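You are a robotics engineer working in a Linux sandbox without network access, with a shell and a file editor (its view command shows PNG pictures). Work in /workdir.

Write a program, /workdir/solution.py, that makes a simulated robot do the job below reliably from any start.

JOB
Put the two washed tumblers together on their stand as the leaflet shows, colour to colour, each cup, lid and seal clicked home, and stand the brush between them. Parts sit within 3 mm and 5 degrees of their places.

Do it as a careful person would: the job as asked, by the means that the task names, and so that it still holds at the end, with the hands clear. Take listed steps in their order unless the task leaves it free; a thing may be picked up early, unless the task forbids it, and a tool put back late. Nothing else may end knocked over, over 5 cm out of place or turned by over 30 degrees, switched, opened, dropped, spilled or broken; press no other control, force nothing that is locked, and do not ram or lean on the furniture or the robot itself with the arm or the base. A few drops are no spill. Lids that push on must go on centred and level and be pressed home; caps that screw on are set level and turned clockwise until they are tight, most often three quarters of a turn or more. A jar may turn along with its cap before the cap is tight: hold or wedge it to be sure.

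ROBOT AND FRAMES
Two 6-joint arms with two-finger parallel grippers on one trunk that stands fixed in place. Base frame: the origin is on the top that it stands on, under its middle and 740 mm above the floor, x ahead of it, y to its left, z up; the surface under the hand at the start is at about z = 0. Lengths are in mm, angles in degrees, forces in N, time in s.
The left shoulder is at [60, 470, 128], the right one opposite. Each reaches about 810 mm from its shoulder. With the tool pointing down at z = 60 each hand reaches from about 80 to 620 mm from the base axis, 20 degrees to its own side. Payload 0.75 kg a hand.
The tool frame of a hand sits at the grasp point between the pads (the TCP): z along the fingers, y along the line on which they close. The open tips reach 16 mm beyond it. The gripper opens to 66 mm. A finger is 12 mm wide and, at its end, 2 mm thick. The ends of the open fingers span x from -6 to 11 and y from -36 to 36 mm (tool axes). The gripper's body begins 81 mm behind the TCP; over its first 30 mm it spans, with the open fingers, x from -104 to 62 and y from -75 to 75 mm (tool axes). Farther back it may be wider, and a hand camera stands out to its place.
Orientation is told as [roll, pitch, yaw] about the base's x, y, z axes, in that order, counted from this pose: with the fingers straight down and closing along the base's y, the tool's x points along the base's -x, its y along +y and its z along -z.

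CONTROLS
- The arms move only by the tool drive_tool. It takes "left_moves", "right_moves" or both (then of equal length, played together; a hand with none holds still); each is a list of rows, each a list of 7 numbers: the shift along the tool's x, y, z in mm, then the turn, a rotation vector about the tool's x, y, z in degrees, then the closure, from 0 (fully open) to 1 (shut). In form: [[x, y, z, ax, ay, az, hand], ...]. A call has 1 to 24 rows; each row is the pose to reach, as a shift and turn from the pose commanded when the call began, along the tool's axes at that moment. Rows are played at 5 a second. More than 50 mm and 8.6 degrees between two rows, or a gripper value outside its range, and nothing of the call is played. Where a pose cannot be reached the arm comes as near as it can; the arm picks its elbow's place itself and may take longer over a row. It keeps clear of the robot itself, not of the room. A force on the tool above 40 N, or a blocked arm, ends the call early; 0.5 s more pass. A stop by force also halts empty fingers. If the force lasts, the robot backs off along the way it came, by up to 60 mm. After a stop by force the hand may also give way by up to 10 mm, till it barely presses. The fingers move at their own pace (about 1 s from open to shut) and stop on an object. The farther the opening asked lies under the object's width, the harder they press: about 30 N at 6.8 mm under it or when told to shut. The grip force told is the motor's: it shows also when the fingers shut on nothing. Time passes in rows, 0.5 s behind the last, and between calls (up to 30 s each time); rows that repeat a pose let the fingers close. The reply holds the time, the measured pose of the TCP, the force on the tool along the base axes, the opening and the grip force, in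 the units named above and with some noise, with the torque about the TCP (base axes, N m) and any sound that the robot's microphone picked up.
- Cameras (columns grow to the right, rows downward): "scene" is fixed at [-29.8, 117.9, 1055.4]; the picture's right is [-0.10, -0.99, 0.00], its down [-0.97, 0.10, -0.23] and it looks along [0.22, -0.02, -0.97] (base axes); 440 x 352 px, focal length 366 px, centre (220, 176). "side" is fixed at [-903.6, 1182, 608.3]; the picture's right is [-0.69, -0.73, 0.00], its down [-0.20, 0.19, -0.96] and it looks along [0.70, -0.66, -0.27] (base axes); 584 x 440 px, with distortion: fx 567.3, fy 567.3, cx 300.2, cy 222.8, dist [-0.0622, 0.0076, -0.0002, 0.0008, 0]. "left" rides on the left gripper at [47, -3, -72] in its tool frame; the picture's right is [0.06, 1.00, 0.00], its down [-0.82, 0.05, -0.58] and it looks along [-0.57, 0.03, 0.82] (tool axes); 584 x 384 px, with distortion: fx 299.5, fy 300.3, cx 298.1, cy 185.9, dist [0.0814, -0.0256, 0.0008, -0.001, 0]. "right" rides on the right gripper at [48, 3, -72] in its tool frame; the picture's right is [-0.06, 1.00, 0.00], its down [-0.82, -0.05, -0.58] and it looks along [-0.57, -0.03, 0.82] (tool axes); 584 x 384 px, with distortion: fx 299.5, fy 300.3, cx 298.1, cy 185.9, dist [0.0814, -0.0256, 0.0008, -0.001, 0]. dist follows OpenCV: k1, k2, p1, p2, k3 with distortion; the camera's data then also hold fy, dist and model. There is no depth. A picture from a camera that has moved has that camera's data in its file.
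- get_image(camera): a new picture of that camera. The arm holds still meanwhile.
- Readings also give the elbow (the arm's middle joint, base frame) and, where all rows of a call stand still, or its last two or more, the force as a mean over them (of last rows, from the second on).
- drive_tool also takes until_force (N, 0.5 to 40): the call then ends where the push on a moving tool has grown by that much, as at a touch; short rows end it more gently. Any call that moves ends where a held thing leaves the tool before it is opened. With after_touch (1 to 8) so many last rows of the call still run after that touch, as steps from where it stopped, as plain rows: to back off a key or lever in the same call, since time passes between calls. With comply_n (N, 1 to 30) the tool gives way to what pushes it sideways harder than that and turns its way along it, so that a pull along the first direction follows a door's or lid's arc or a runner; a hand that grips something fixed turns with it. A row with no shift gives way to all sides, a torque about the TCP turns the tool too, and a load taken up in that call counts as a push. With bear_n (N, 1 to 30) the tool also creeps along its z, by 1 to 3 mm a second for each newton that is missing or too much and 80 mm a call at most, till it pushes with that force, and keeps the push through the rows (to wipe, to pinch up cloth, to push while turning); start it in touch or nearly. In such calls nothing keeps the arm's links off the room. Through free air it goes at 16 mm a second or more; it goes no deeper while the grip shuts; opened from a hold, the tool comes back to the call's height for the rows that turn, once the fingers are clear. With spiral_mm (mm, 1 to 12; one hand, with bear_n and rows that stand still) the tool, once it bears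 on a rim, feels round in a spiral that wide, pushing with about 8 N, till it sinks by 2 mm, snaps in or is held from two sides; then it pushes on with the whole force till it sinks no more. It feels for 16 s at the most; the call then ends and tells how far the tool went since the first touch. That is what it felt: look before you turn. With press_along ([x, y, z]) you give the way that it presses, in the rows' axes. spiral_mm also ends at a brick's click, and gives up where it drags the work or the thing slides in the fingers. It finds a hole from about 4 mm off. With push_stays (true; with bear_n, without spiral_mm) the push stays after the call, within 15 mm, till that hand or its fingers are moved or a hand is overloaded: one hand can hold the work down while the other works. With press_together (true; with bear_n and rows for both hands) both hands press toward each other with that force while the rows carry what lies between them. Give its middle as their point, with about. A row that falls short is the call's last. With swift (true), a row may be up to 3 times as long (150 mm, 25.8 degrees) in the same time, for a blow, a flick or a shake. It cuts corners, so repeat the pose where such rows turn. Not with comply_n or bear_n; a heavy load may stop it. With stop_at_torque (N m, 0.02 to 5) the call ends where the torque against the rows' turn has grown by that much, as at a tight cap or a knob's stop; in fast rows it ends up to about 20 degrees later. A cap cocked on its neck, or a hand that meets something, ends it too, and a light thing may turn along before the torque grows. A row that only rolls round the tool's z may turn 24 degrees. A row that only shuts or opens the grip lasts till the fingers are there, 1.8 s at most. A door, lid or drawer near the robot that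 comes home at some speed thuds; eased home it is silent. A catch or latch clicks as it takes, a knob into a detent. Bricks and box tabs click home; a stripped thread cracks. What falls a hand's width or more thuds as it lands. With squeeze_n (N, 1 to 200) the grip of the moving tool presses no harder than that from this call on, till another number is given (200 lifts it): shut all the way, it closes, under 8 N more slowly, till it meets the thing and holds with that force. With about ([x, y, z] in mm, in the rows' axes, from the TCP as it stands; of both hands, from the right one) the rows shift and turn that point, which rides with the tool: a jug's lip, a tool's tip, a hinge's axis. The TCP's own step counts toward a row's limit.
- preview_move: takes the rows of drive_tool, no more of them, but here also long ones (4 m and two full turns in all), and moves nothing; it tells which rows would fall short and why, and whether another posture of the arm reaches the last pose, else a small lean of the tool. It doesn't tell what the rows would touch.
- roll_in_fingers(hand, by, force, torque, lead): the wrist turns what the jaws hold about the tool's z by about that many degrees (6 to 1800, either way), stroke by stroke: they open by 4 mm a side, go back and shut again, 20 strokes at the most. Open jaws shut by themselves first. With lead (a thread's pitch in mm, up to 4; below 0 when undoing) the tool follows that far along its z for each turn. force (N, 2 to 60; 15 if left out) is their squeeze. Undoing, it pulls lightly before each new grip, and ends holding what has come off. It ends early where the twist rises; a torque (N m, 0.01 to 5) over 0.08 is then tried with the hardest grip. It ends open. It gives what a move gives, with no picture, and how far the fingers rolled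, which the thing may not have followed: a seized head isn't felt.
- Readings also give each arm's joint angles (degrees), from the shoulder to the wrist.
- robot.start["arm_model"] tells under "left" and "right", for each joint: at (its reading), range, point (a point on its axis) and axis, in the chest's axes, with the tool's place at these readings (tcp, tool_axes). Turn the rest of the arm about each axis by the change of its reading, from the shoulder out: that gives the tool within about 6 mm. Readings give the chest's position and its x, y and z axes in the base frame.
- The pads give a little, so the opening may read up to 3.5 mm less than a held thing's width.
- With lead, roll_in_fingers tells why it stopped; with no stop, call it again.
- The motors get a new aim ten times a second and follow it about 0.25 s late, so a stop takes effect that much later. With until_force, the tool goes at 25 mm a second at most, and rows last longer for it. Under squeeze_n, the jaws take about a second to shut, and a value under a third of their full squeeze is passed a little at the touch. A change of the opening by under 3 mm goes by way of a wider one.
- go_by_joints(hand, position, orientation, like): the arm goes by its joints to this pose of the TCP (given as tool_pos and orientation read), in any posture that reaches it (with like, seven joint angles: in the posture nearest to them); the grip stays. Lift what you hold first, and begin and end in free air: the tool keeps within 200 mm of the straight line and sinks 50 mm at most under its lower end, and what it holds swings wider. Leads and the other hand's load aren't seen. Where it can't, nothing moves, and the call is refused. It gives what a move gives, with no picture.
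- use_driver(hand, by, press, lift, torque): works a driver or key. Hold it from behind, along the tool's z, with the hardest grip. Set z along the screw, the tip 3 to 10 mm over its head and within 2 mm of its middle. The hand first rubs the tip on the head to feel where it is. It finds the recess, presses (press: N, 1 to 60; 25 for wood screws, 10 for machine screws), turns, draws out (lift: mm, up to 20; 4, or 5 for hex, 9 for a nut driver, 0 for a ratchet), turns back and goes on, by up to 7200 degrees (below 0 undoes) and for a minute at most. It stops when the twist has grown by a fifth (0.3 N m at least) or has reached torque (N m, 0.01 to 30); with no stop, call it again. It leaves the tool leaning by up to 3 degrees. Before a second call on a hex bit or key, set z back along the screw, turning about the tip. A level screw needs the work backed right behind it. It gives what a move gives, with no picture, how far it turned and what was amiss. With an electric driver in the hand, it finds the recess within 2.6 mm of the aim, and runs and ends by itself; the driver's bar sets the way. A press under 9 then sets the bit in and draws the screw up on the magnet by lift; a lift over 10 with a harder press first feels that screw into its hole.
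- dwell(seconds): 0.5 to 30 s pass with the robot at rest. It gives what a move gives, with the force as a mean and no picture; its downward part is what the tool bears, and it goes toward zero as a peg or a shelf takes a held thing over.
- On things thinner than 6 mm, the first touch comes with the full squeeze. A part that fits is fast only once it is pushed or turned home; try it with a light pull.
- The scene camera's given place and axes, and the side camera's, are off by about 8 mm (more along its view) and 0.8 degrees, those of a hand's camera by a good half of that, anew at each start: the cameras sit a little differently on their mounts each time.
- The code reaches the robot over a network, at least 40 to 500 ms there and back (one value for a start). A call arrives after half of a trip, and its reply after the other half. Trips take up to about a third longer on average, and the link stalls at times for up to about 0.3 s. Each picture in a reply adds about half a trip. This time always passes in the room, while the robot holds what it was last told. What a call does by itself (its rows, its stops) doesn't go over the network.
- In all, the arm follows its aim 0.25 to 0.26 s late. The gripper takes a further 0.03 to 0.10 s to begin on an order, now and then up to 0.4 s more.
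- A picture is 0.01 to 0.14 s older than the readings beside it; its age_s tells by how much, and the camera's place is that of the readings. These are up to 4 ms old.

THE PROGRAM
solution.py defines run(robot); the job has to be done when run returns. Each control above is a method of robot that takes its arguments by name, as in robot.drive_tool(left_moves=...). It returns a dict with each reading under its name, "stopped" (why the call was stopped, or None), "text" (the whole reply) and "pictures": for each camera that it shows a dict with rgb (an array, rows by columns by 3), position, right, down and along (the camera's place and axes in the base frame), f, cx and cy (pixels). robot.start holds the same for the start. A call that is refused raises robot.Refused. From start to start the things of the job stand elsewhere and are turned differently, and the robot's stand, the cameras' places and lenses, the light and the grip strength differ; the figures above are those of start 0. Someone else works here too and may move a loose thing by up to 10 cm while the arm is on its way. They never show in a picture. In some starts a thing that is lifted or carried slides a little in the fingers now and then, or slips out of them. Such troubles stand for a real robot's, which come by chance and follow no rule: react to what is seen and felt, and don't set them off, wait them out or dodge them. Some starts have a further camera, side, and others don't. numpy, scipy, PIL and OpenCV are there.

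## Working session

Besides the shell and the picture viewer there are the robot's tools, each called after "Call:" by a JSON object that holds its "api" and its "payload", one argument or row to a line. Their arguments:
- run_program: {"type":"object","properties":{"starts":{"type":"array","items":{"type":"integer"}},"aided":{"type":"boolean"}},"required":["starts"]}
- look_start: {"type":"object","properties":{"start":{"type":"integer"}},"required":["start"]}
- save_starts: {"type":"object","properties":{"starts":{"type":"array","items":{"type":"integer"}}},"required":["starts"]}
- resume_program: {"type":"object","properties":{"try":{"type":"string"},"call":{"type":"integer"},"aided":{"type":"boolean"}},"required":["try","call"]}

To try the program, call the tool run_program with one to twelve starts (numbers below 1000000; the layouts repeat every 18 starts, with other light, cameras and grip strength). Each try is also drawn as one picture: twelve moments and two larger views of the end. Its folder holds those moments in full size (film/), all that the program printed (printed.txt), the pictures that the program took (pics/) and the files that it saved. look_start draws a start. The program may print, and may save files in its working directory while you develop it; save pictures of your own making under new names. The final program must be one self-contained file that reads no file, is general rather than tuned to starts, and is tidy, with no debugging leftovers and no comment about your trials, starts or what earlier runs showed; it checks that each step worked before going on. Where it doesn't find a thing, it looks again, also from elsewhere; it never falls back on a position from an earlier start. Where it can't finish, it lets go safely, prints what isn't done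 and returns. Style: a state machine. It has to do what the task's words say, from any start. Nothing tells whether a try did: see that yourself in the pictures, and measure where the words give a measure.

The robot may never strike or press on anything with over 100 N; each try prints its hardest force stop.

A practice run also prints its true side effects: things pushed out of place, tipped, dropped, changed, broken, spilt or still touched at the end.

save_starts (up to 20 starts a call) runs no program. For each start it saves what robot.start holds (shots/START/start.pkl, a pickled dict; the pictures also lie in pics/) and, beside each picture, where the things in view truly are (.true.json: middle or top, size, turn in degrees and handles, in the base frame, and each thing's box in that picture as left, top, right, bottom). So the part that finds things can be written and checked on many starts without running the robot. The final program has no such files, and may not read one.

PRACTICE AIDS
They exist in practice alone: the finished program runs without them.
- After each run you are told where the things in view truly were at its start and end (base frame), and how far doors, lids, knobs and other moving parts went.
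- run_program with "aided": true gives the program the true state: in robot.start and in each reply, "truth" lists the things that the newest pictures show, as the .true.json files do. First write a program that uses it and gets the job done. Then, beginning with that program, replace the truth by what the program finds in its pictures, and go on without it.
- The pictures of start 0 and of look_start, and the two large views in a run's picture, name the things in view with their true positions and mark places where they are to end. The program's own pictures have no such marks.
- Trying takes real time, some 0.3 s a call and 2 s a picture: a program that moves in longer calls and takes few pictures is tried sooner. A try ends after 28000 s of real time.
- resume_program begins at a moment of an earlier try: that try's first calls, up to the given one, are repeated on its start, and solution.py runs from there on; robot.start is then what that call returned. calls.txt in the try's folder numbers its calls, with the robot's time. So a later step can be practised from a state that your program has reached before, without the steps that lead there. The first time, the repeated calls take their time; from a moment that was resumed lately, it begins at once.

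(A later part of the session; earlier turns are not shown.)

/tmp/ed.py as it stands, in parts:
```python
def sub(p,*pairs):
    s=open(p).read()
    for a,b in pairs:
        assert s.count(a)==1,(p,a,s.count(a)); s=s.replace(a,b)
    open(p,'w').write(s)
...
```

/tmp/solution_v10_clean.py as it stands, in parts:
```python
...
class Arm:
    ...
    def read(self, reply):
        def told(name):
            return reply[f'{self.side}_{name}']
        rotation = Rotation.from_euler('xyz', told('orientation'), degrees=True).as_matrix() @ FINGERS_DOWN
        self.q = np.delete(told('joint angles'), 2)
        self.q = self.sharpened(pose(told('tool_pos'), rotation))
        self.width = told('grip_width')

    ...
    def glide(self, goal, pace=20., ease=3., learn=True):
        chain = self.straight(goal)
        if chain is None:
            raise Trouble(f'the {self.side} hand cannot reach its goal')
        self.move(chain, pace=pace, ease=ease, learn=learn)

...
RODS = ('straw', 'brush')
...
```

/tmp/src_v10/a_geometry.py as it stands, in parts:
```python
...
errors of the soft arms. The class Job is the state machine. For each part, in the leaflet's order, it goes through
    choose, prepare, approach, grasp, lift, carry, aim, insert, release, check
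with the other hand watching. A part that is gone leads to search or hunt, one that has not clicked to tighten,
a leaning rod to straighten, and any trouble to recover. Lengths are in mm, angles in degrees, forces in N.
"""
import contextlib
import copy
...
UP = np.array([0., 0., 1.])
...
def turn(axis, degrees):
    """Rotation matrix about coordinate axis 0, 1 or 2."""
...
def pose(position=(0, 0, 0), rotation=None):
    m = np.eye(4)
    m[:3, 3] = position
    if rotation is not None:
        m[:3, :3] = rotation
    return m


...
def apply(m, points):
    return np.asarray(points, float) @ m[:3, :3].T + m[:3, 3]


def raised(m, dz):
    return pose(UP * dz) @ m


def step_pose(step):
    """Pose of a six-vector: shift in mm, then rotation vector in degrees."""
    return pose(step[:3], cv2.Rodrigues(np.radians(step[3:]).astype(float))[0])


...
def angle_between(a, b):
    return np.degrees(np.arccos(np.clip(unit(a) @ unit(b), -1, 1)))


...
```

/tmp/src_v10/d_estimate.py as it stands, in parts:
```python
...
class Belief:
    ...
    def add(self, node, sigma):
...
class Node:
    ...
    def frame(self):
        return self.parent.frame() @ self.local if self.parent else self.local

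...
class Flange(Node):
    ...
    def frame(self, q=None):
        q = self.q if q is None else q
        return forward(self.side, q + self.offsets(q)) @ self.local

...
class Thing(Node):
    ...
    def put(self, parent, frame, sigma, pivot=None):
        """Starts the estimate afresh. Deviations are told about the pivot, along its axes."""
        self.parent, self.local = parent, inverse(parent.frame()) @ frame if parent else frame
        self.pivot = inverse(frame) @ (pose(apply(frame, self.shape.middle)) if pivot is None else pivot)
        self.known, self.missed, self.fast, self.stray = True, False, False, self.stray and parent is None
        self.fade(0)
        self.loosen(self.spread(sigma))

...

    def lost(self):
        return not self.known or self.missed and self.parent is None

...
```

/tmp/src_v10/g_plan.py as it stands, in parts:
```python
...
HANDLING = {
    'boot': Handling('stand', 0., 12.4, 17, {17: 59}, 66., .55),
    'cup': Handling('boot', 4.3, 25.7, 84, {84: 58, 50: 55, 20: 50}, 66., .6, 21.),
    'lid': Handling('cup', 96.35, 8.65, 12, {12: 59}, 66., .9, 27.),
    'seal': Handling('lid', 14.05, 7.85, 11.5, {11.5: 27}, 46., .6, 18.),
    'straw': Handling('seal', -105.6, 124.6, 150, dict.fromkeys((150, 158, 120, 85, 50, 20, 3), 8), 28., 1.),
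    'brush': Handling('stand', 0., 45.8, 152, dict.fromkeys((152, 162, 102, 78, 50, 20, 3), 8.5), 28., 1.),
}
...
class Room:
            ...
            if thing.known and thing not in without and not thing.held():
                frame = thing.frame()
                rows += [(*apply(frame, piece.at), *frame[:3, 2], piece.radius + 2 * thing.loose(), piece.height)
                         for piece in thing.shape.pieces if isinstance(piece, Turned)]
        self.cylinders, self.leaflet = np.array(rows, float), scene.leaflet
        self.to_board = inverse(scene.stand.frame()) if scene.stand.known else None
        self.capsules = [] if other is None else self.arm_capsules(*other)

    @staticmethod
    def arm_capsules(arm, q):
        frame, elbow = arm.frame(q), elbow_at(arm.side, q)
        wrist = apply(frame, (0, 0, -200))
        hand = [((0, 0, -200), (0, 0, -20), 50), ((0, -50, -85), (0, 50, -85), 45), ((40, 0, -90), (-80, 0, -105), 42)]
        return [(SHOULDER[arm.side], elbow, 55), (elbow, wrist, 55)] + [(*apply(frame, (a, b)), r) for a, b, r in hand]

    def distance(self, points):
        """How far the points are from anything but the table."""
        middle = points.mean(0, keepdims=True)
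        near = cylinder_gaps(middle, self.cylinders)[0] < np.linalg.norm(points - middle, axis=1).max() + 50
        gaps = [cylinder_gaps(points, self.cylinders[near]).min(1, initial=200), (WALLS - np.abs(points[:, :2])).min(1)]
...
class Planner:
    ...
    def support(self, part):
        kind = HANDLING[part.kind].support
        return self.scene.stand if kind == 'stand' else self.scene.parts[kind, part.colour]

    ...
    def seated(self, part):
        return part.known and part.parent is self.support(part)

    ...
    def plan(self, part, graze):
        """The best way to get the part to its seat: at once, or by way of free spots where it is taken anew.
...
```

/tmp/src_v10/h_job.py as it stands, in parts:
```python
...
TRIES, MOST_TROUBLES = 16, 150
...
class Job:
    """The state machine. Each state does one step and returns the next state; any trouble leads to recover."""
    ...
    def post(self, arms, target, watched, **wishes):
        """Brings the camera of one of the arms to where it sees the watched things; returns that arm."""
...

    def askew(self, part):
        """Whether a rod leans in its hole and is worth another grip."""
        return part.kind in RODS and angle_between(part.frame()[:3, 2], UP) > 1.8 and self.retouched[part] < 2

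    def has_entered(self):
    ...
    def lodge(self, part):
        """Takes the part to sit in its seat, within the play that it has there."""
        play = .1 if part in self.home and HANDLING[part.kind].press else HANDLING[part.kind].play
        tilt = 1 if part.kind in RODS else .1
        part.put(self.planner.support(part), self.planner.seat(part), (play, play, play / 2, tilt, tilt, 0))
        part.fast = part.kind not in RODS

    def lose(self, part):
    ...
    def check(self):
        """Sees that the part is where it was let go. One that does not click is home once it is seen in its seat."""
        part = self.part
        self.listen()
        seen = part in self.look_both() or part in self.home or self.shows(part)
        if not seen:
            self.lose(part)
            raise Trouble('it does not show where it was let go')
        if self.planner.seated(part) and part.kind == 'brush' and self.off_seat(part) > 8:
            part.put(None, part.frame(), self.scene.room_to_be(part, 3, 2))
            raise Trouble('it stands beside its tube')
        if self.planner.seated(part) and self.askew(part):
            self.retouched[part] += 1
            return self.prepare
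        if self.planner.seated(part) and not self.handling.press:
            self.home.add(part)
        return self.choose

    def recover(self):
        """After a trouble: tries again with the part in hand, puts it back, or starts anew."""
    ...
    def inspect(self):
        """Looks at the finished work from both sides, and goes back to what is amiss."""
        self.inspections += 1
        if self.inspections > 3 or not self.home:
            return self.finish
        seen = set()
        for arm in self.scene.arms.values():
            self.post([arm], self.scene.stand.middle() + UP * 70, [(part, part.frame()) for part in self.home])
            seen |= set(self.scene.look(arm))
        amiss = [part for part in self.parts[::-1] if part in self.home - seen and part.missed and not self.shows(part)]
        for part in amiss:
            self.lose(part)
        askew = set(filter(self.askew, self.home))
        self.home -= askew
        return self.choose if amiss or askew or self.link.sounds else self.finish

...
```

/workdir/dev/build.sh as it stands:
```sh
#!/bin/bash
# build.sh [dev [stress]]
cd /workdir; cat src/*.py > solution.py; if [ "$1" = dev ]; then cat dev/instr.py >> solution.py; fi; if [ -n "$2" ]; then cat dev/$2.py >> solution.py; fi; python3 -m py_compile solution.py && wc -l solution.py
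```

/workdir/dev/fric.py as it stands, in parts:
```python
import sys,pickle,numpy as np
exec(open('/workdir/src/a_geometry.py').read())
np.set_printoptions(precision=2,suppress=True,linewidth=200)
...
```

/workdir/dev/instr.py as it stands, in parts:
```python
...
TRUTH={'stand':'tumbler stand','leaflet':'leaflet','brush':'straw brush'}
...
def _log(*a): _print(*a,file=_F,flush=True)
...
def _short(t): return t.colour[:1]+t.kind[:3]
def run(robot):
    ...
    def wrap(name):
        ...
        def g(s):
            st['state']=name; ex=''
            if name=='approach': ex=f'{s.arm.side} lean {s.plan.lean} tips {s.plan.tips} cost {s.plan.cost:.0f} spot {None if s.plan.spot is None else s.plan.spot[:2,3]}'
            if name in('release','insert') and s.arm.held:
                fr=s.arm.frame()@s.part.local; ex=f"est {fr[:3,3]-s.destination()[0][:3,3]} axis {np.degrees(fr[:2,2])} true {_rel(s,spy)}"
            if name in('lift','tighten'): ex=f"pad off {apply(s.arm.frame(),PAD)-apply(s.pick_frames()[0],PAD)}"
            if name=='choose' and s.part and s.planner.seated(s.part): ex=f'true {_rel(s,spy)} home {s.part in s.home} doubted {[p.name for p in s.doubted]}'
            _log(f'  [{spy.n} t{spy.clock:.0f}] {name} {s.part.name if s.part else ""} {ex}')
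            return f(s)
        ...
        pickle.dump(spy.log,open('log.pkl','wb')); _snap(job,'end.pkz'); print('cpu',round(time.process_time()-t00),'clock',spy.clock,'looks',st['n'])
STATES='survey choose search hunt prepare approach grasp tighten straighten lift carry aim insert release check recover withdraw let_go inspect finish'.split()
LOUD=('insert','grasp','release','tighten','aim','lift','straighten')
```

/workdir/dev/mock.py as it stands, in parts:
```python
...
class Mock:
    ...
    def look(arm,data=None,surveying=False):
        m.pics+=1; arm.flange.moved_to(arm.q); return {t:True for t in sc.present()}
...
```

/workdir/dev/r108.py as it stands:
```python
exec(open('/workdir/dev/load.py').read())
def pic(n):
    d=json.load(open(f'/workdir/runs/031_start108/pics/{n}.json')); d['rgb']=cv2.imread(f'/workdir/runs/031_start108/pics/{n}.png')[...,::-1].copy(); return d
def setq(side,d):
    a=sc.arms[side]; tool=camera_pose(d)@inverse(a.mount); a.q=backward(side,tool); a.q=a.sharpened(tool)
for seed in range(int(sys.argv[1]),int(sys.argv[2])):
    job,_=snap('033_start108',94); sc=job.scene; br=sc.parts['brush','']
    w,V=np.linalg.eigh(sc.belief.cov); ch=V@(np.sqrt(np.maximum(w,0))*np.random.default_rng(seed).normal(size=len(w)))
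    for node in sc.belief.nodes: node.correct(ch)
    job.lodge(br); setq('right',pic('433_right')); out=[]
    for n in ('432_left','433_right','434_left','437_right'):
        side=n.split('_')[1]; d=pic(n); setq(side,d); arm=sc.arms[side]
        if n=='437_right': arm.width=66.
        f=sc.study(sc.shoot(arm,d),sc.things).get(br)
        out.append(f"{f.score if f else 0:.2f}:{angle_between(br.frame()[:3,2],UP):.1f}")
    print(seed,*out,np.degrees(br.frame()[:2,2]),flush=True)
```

```bash
cd /workdir && export OMP_NUM_THREADS=1 && python3 - <<'E'
exec(open('dev/ed.py').read())
sub('src/a_geometry.py',
('''    choose, prepare, approach, grasp, lift, carry, aim, insert, release, check
with the other hand watching. A part that is gone leads to search or hunt, one that has not clicked to tighten,
a leaning rod to straighten, and any trouble to recover. Lengths are in mm, angles in degrees, forces in N.
''','''    choose, prepare, approach, grasp, lift, carry, aim, insert, release, check
with the other hand watching. A part that is gone leads to search or hunt, one that has not clicked to tighten,
a rod (straw or brush) to gauge and, if it leans, to straighten, and any trouble to recover.
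Lengths are in mm, angles in degrees, forces in N.
'''))
sub('src/d_estimate.py',
('''    def lost(self):
''','''    def unsure_lean(self):
        """The direction in which an upright thing's lean is least known, as long as that deviation."""
        values, axes = np.linalg.eigh(self.belief.cov[np.ix_(self.index[3:5], self.index[3:5])])
        return np.sqrt(abs(values[1])) * np.cross(self.frame()[:3, :2] @ axes[:, 1], UP)

    def lost(self):
'''))
sub('src/h_job.py',
('''    def askew(self, part):
        """Whether a rod leans in its hole and is worth another grip."""
        return part.kind in RODS and angle_between(part.frame()[:3, 2], UP) > 1.8 and self.retouched[part] < 2
''','''    @staticmethod
    def askew(rod):
        return angle_between(rod.frame()[:3, 2], UP) > 1.8
'''),
('''        """Takes the part to sit in its seat, within the play that it has there."""
        play = .1 if part in self.home and HANDLING[part.kind].press else HANDLING[part.kind].play
        tilt = 1 if part.kind in RODS else .1
        part.put(self.planner.support(part), self.planner.seat(part), (play, play, play / 2, tilt, tilt, 0))
        part.fast = part.kind not in RODS
''','''        """Takes the part to sit in its seat, within the play that it has there. A rod may lean about its hole."""
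        handling, seat = HANDLING[part.kind], self.planner.seat(part)
        play = .1 if part in self.home and handling.press else handling.play
        tilt, pivot = (2.5, raised(seat, handling.entry - 15)) if part.kind in RODS else (.1, None)
        part.put(self.planner.support(part), seat, (play, play, play / 2, tilt, tilt, 0), pivot)
        part.fast = part.kind not in RODS
'''),
('''        if self.planner.seated(part) and self.askew(part):
            self.retouched[part] += 1
            return self.prepare
        if self.planner.seated(part) and not self.handling.press:
            self.home.add(part)
        return self.choose
''','''        if self.planner.seated(part) and part.kind in RODS:
            return self.gauge
        if self.planner.seated(part) and not self.handling.press:
            self.home.add(part)
        return self.choose

    def gauge(self):
        """Looks at a rod from as many sides as it takes to know whether it stands upright in its hole."""
        part, top, sights = self.part, apply(self.part.frame(), UP * 140), []
        while np.linalg.norm(unsure := part.unsure_lean()) > .6 and len(sights) < 3:
            arm = self.post(self.scene.arms.values(), top, [(part, part.frame())], shunned=[unsure, -unsure, *sights])
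            self.scene.look(arm)
            sights.append(top - arm.camera.frame()[:3, 3])
        if not self.askew(part):
            self.home.add(part)
            return self.choose
        self.tries[part] += 3
        return self.prepare if self.tries[part] < TRIES else self.choose
'''),
('''        seen = set()
        for arm in self.scene.arms.values():
''','''        seen, rods = set(), [part for part in self.parts if part in self.home and part.kind in RODS]
        for rod in rods:
            self.lodge(rod)
        for arm in self.scene.arms.values():
'''),
('''        askew = set(filter(self.askew, self.home))
''','''        askew = set(filter(self.askew, rods))
'''))
sub('src/g_plan.py',("dict.fromkeys((150, 158, 120, 85, 50, 20, 3), 8), 28., 1.),","dict.fromkeys((150, 158, 120, 85, 50, 20, 3), 8), 28., .7),"),
("dict.fromkeys((152, 162, 102, 78, 50, 20, 3), 8.5), 28., 1.),","dict.fromkeys((152, 162, 102, 78, 50, 20, 3), 8.5), 28., .7),"))
sub('dev/instr.py',("release check recover","release check gauge recover"),
("            _log(f'  [{spy.n} t{spy.clock:.0f}] {name}","""            if name in('choose','prepare','gauge','finish') and s.part and s.part.kind in RODS and s.planner.seated(s.part):
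                ex+=' LEAN '+' '.join(f"{_short(p)} {angle_between(p.frame()[:3,2],UP):.1f}+-{np.linalg.norm(p.unsure_lean()):.1f} true {spy.truth.get(TRUTH[p.name],{}).get('tilt')}" for p in s.parts if p is s.part or name=='finish' and p.kind in RODS)
            _log(f'  [{spy.n} t{spy.clock:.0f}] {name}"""))
open('dev/tilts.py','w').write('''

# ======== dev stress: leaning rods ========
_release,_plain_run=Job.release,run
_S={'tilted':set()}
def _stress_release(s):
    part=s.part
    if part.kind in RODS and s.plan.spot is None and part not in _S['tilted']:
        _S['tilted'].add(part); foot=(s.arm.frame()@part.local)[:3,3]; pivot=foot+UP*(120 if part.kind=='straw' else 22)
        axis=turn(2,_S['rng'].uniform(0,360))[:,0]; _log('  DEVTILT')
        s.arm.glide(pose(pivot+UP)@step_pose(np.r_[0,0,0,axis*_S['rng'].uniform(3,4.5)])@pose(-pivot)@s.arm.frame())
    return _release(s)
_stress_release.__name__='release'
Job.release=_stress_release
def run(robot):
    _S['rng']=np.random.default_rng(int(abs(sum(robot.start['right_tool_pos'])*1000))); _plain_run(robot)
''')
E
dev/build.sh dev && awk 'length>120' src/*.py; cat dev/mock.py | head -70; (python3 dev/r108.py 0 14 > /tmp/a.txt & python3 dev/r108.py 14 28 > /tmp/b.txt; wait; cat /tmp/a.txt /tmp/b.txt)
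```

```text
2491 solution.py
"""kinematic mock robot with perfect perception: tests planning on the 18 layouts"""
exec(open('/workdir/dev/load.py').read())
class Refused(Exception): pass
class Mock:
    Refused=Refused
    def __init__(s,start):
        s.start=start; s.cmd={h:forward(h,np.delete(start[h+'_joint angles'],2)) for h in SHOULDER}; s.w={h:66. for h in SHOULDER}; s.t=0; s.snd=''; s.calls=0; s.pics=0
    def reply(s):
        o=dict(stopped=None,text='',clock=s.t,heard=s.snd); s.snd=''; s.calls+=1
        for h,T in s.cmd.items():
            j=getattr(s,'job',None)
            if j and j.arm and j.arm.side==h and j.arm.held and s.state in('insert','release'):
                z=(T@j.part.local)[2,3]-j.destination()[0][2,3]
                if z<0:
                    T=raised(T,-z)
                    if j.handling.press and j.plan.spot is None and s.state=='insert': o['heard']='snap, pop' if j.part.kind=='lid' else 'snap'
            if j and s.state=='tighten' and j.part not in j.home: o['heard']='snap'
            q=backward(h,T); assert q is not None,'unreachable'
            o.update({h+'_tool_pos':T[:3,3].tolist(),h+'_orientation':Rotation.from_matrix(T[:3,:3]@FINGERS_DOWN).as_euler('xyz',degrees=True).tolist(),h+'_joint angles':np.insert(q,2,0).tolist(),h+'_grip_width':s.w[h],h+'_contact_force':[0,0,0]})
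        return o
    def drive_tool(s,left_moves=None,right_moves=None,**k):
        for h,rows in(('left',left_moves),('right',right_moves)):
            if rows:
                P=[np.eye(4)]+[step_pose(np.array(r[:6])) for r in rows]
                for a,b in zip(P,P[1:]):
                    d=pose_step(inverse(a)@b); assert np.linalg.norm(d[:3])<=50 and np.linalg.norm(d[3:])<=8.6,d
                s.cmd[h]=s.cmd[h]@P[-1]; s.w[h]=66*(1-rows[-1][6]); s.t+=.2*len(rows)+.7
                if rows[-1][6]==1: s.w[h]=s.job.handling.widths[s.job.plan.tips]-1
        return s.reply()
    def go_by_joints(s,hand,position,orientation,like=None):
        s.cmd[hand]=pose(position,Rotation.from_euler('xyz',orientation,degrees=True).as_matrix()@FINGERS_DOWN); s.t+=1; return s.reply()
def setup(i,jit=0):
    s=pickle.load(open(f'/workdir/shots/{i}/start.pkl','rb')); T={t['name']:t for t in json.load(open(f'/workdir/shots/{i}/pics/000_right.true.json'))['things']}
    m=Mock(s); job=m.job=Job(m); sc=job.scene
    for t in sc.things:
        d=T[TRUTH[t.name]]; c=np.array(d['centre'])
        if t.kind in RODS: R=turn(2,d['yaw']+90)@turn(1,90); f=pose(c-R@t.shape.middle,R)
        else: f=pose(c*[1,1,0],turn(2,d['yaw']))
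        t.put(None,f,[0]*6)
    sc.rest=sc.rest_bars(*(sc.parts['straw',c] for c in COLOURS))
    d=T['leaflet']; R=turn(2,d['yaw']+90); sc.leaflet.frame=pose(np.array(d['centre'])*[1,1,0]-R@[96,0,0],R)
    def look(arm,data=None,surveying=False):
        m.pics+=1; arm.flange.moved_to(arm.q); return {t:True for t in sc.present()}
    sc.look=look; sc.shoot=lambda *a:None; sc.find_leaflet=sc.survey=lambda *a:None; m.state=''
    for name in 'choose insert release check tighten withdraw'.split():
        def w(f=getattr(job,name),name=name):
            m.state=name; return f()
        setattr(job,name,w)
    return m,job
if __name__=='__main__':
    Arm.lag=lambda s,q:np.zeros((2,6)); Arm.GIVE=Arm.GIVE*0
    for i in map(int,sys.argv[1:]):
        m,job=setup(i); t0=time.time(); out=[]; old=job.planner.plan; ow=job.planner.watch_post
        def plan(part,g):
            p=old(part,g); out.append(f'{part.colour[:1]}{part.kind[:2]}:{p.arm.side[0].upper()}{p.lean}({p.cost:.0f})'+('r' if p.reversed else '')+('>' if p.spot is not None else '')); return p
        og=job.planner.regrip
        def regrip(part,h):
            p=og(part,h); out.append(f'[{p.arm.side[0].upper()}{p.lean}]'); return p
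        job.planner.regrip=regrip
        def wp(*a,**k):
            q=ow(*a,**k)
            if q[1] is None: out.append('NOPOST')
            return q
        job.planner.plan=plan; job.planner.watch_post=wp; job.run(); print(i,' '.join(out),f'| sim {m.t:.0f}s calls {m.calls} pics {m.pics} cpu {time.time()-t0:.0f}',flush=True)
0 0.91:3.5 0.00:3.5 0.89:3.8 0.78:3.4 [-1.94 -2.78]
1 0.89:3.9 0.00:3.9 0.88:4.1 0.82:3.4 [-1.93 -2.75]
2 0.89:3.9 0.00:3.9 0.88:4.1 0.79:3.5 [-1.99 -2.88]
3 0.88:4.0 0.00:4.0 0.88:4.2 0.78:3.5 [-1.95 -2.88]
4 0.88:3.8 0.00:3.8 0.88:4.0 0.80:3.4 [-1.88 -2.85]
5 0.91:3.5 0.00:3.5 0.89:3.8 0.79:3.3 [-1.73 -2.75]
6 0.88:3.8 0.00:3.8 0.88:4.1 0.78:3.4 [-1.95 -2.79]
7 0.89:3.4 0.00:3.4 0.88:3.7 0.80:3.2 [-1.8  -2.62]
8 0.88:3.9 0.00:3.9 0.89:4.2 0.80:3.4 [-1.96 -2.82]
9 0.89:3.8 0.00:3.8 0.89:4.1 0.78:3.4 [-1.91 -2.76]
10 0.91:3.6 0.00:3.6 0.89:3.9 0.79:3.3 [-1.74 -2.76]
11 0.88:3.7 0.00:3.7 0.89:4.0 0.79:3.4 [-1.99 -2.73]
12 0.86:3.8 0.00:3.8 0.89:4.0 0.79:3.3 [-1.8  -2.77]
13 0.88:3.5 0.00:3.5 0.88:3.7 0.79:3.3 [-1.75 -2.81]
14 0.91:3.8 0.00:3.8 0.89:4.0 0.80:3.4 [-1.93 -2.75]
15 0.89:3.7 0.00:3.7 0.88:3.9 0.78:3.5 [-1.99 -2.84]
16 0.91:3.7 0.00:3.7 0.88:3.9 0.79:3.4 [-1.81 -2.85]
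17 0.89:3.7 0.00:3.7 0.88:4.0 0.79:3.3 [-1.8  -2.75]
18 0.89:3.8 0.00:3.8 0.89:4.0 0.79:3.4 [-1.86 -2.83]
19 0.88:4.0 0.00:4.0 0.89:4.2 0.79:3.4 [-2.   -2.78]
20 0.89:3.9 0.00:3.9 0.88:4.2 0.80:3.4 [-1.93 -2.84]
21 0.87:3.5 0.00:3.5 0.89:3.8 0.78:3.4 [-1.91 -2.8 ]
22 0.89:3.4 0.00:3.4 0.88:3.7 0.78:3.3 [-1.82 -2.81]
23 0.89:3.8 0.00:3.8 0.89:4.0 0.79:3.5 [-1.94 -2.92]
24 0.86:3.6 0.00:3.6 0.88:3.9 0.79:3.3 [-1.81 -2.77]
25 0.88:3.4 0.00:3.4 0.87:3.7 0.79:3.3 [-1.79 -2.75]
26 0.88:3.7 0.00:3.7 0.89:3.9 0.79:3.3 [-1.82 -2.76]
27 0.89:3.2 0.00:3.2 0.87:3.5 0.79:3.2 [-1.72 -2.7 ]
```

```bash
cd /workdir && export OMP_NUM_THREADS=1 && (timeout 400 python3 dev/mock.py 0 3 2>&1 | tail -5 & timeout 400 python3 dev/mock.py 7 12 2>&1 | tail -6; wait) && cp -r src /tmp/src_v11 && dev/build.sh dev tilts
```

```text
All parts are in their places.
0 tbo:L20(5) obo:L0(3) tcu:L10(2) ocu:L10(3) tli:L0(3) [L0] oli:R20(4) [R20] tse:L0(2) ose:R20(5) tst:R55(7) ost:R55(7) br:R55(8) | sim 463s calls 253 pics 93 cpu 32
All parts are in their places.
3 tbo:R10(6) obo:R0(3) tcu:L20(4) ocu:L10(7)> ocu:R0(2) tli:L20(5) [L20] oli:R10(2) [R0] tse:L20(6) ose:R0(2) tst:R55(7) ost:R80(8) br:R70(7) | sim 496s calls 269 pics 100 cpu 34
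/workdir/src/e_arm.py:20: UserWarning: Gimbal lock detected. Setting third angle to zero since it is not possible to uniquely determine all angles.
  reply = getattr(self.robot, control)(**arguments)
All parts are in their places.
7 tbo:R0(4) obo:L10(7)> obo:R0(2) tcu:R20(4) ocu:L20(11)> ocu:R0(2) tli:R10(3) [R0] oli:R10(4) [R0] tse:L20(5) ose:R-10(6) tst:R110(17) ost:R90(10) br:R55(6) | sim 548s calls 289 pics 107 cpu 38
All parts are in their places.
12 tbo:R0(2) obo:L20(9) tcu:L20(4) ocu:L28(6) tli:R10(3) [R0] oli:R10(4) [R0] tse:L20(5) ose:R0(3) tst:R55(7) ost:R80(8) br:R80(12) | sim 446s calls 249 pics 93 cpu 31
2507 solution.py
```

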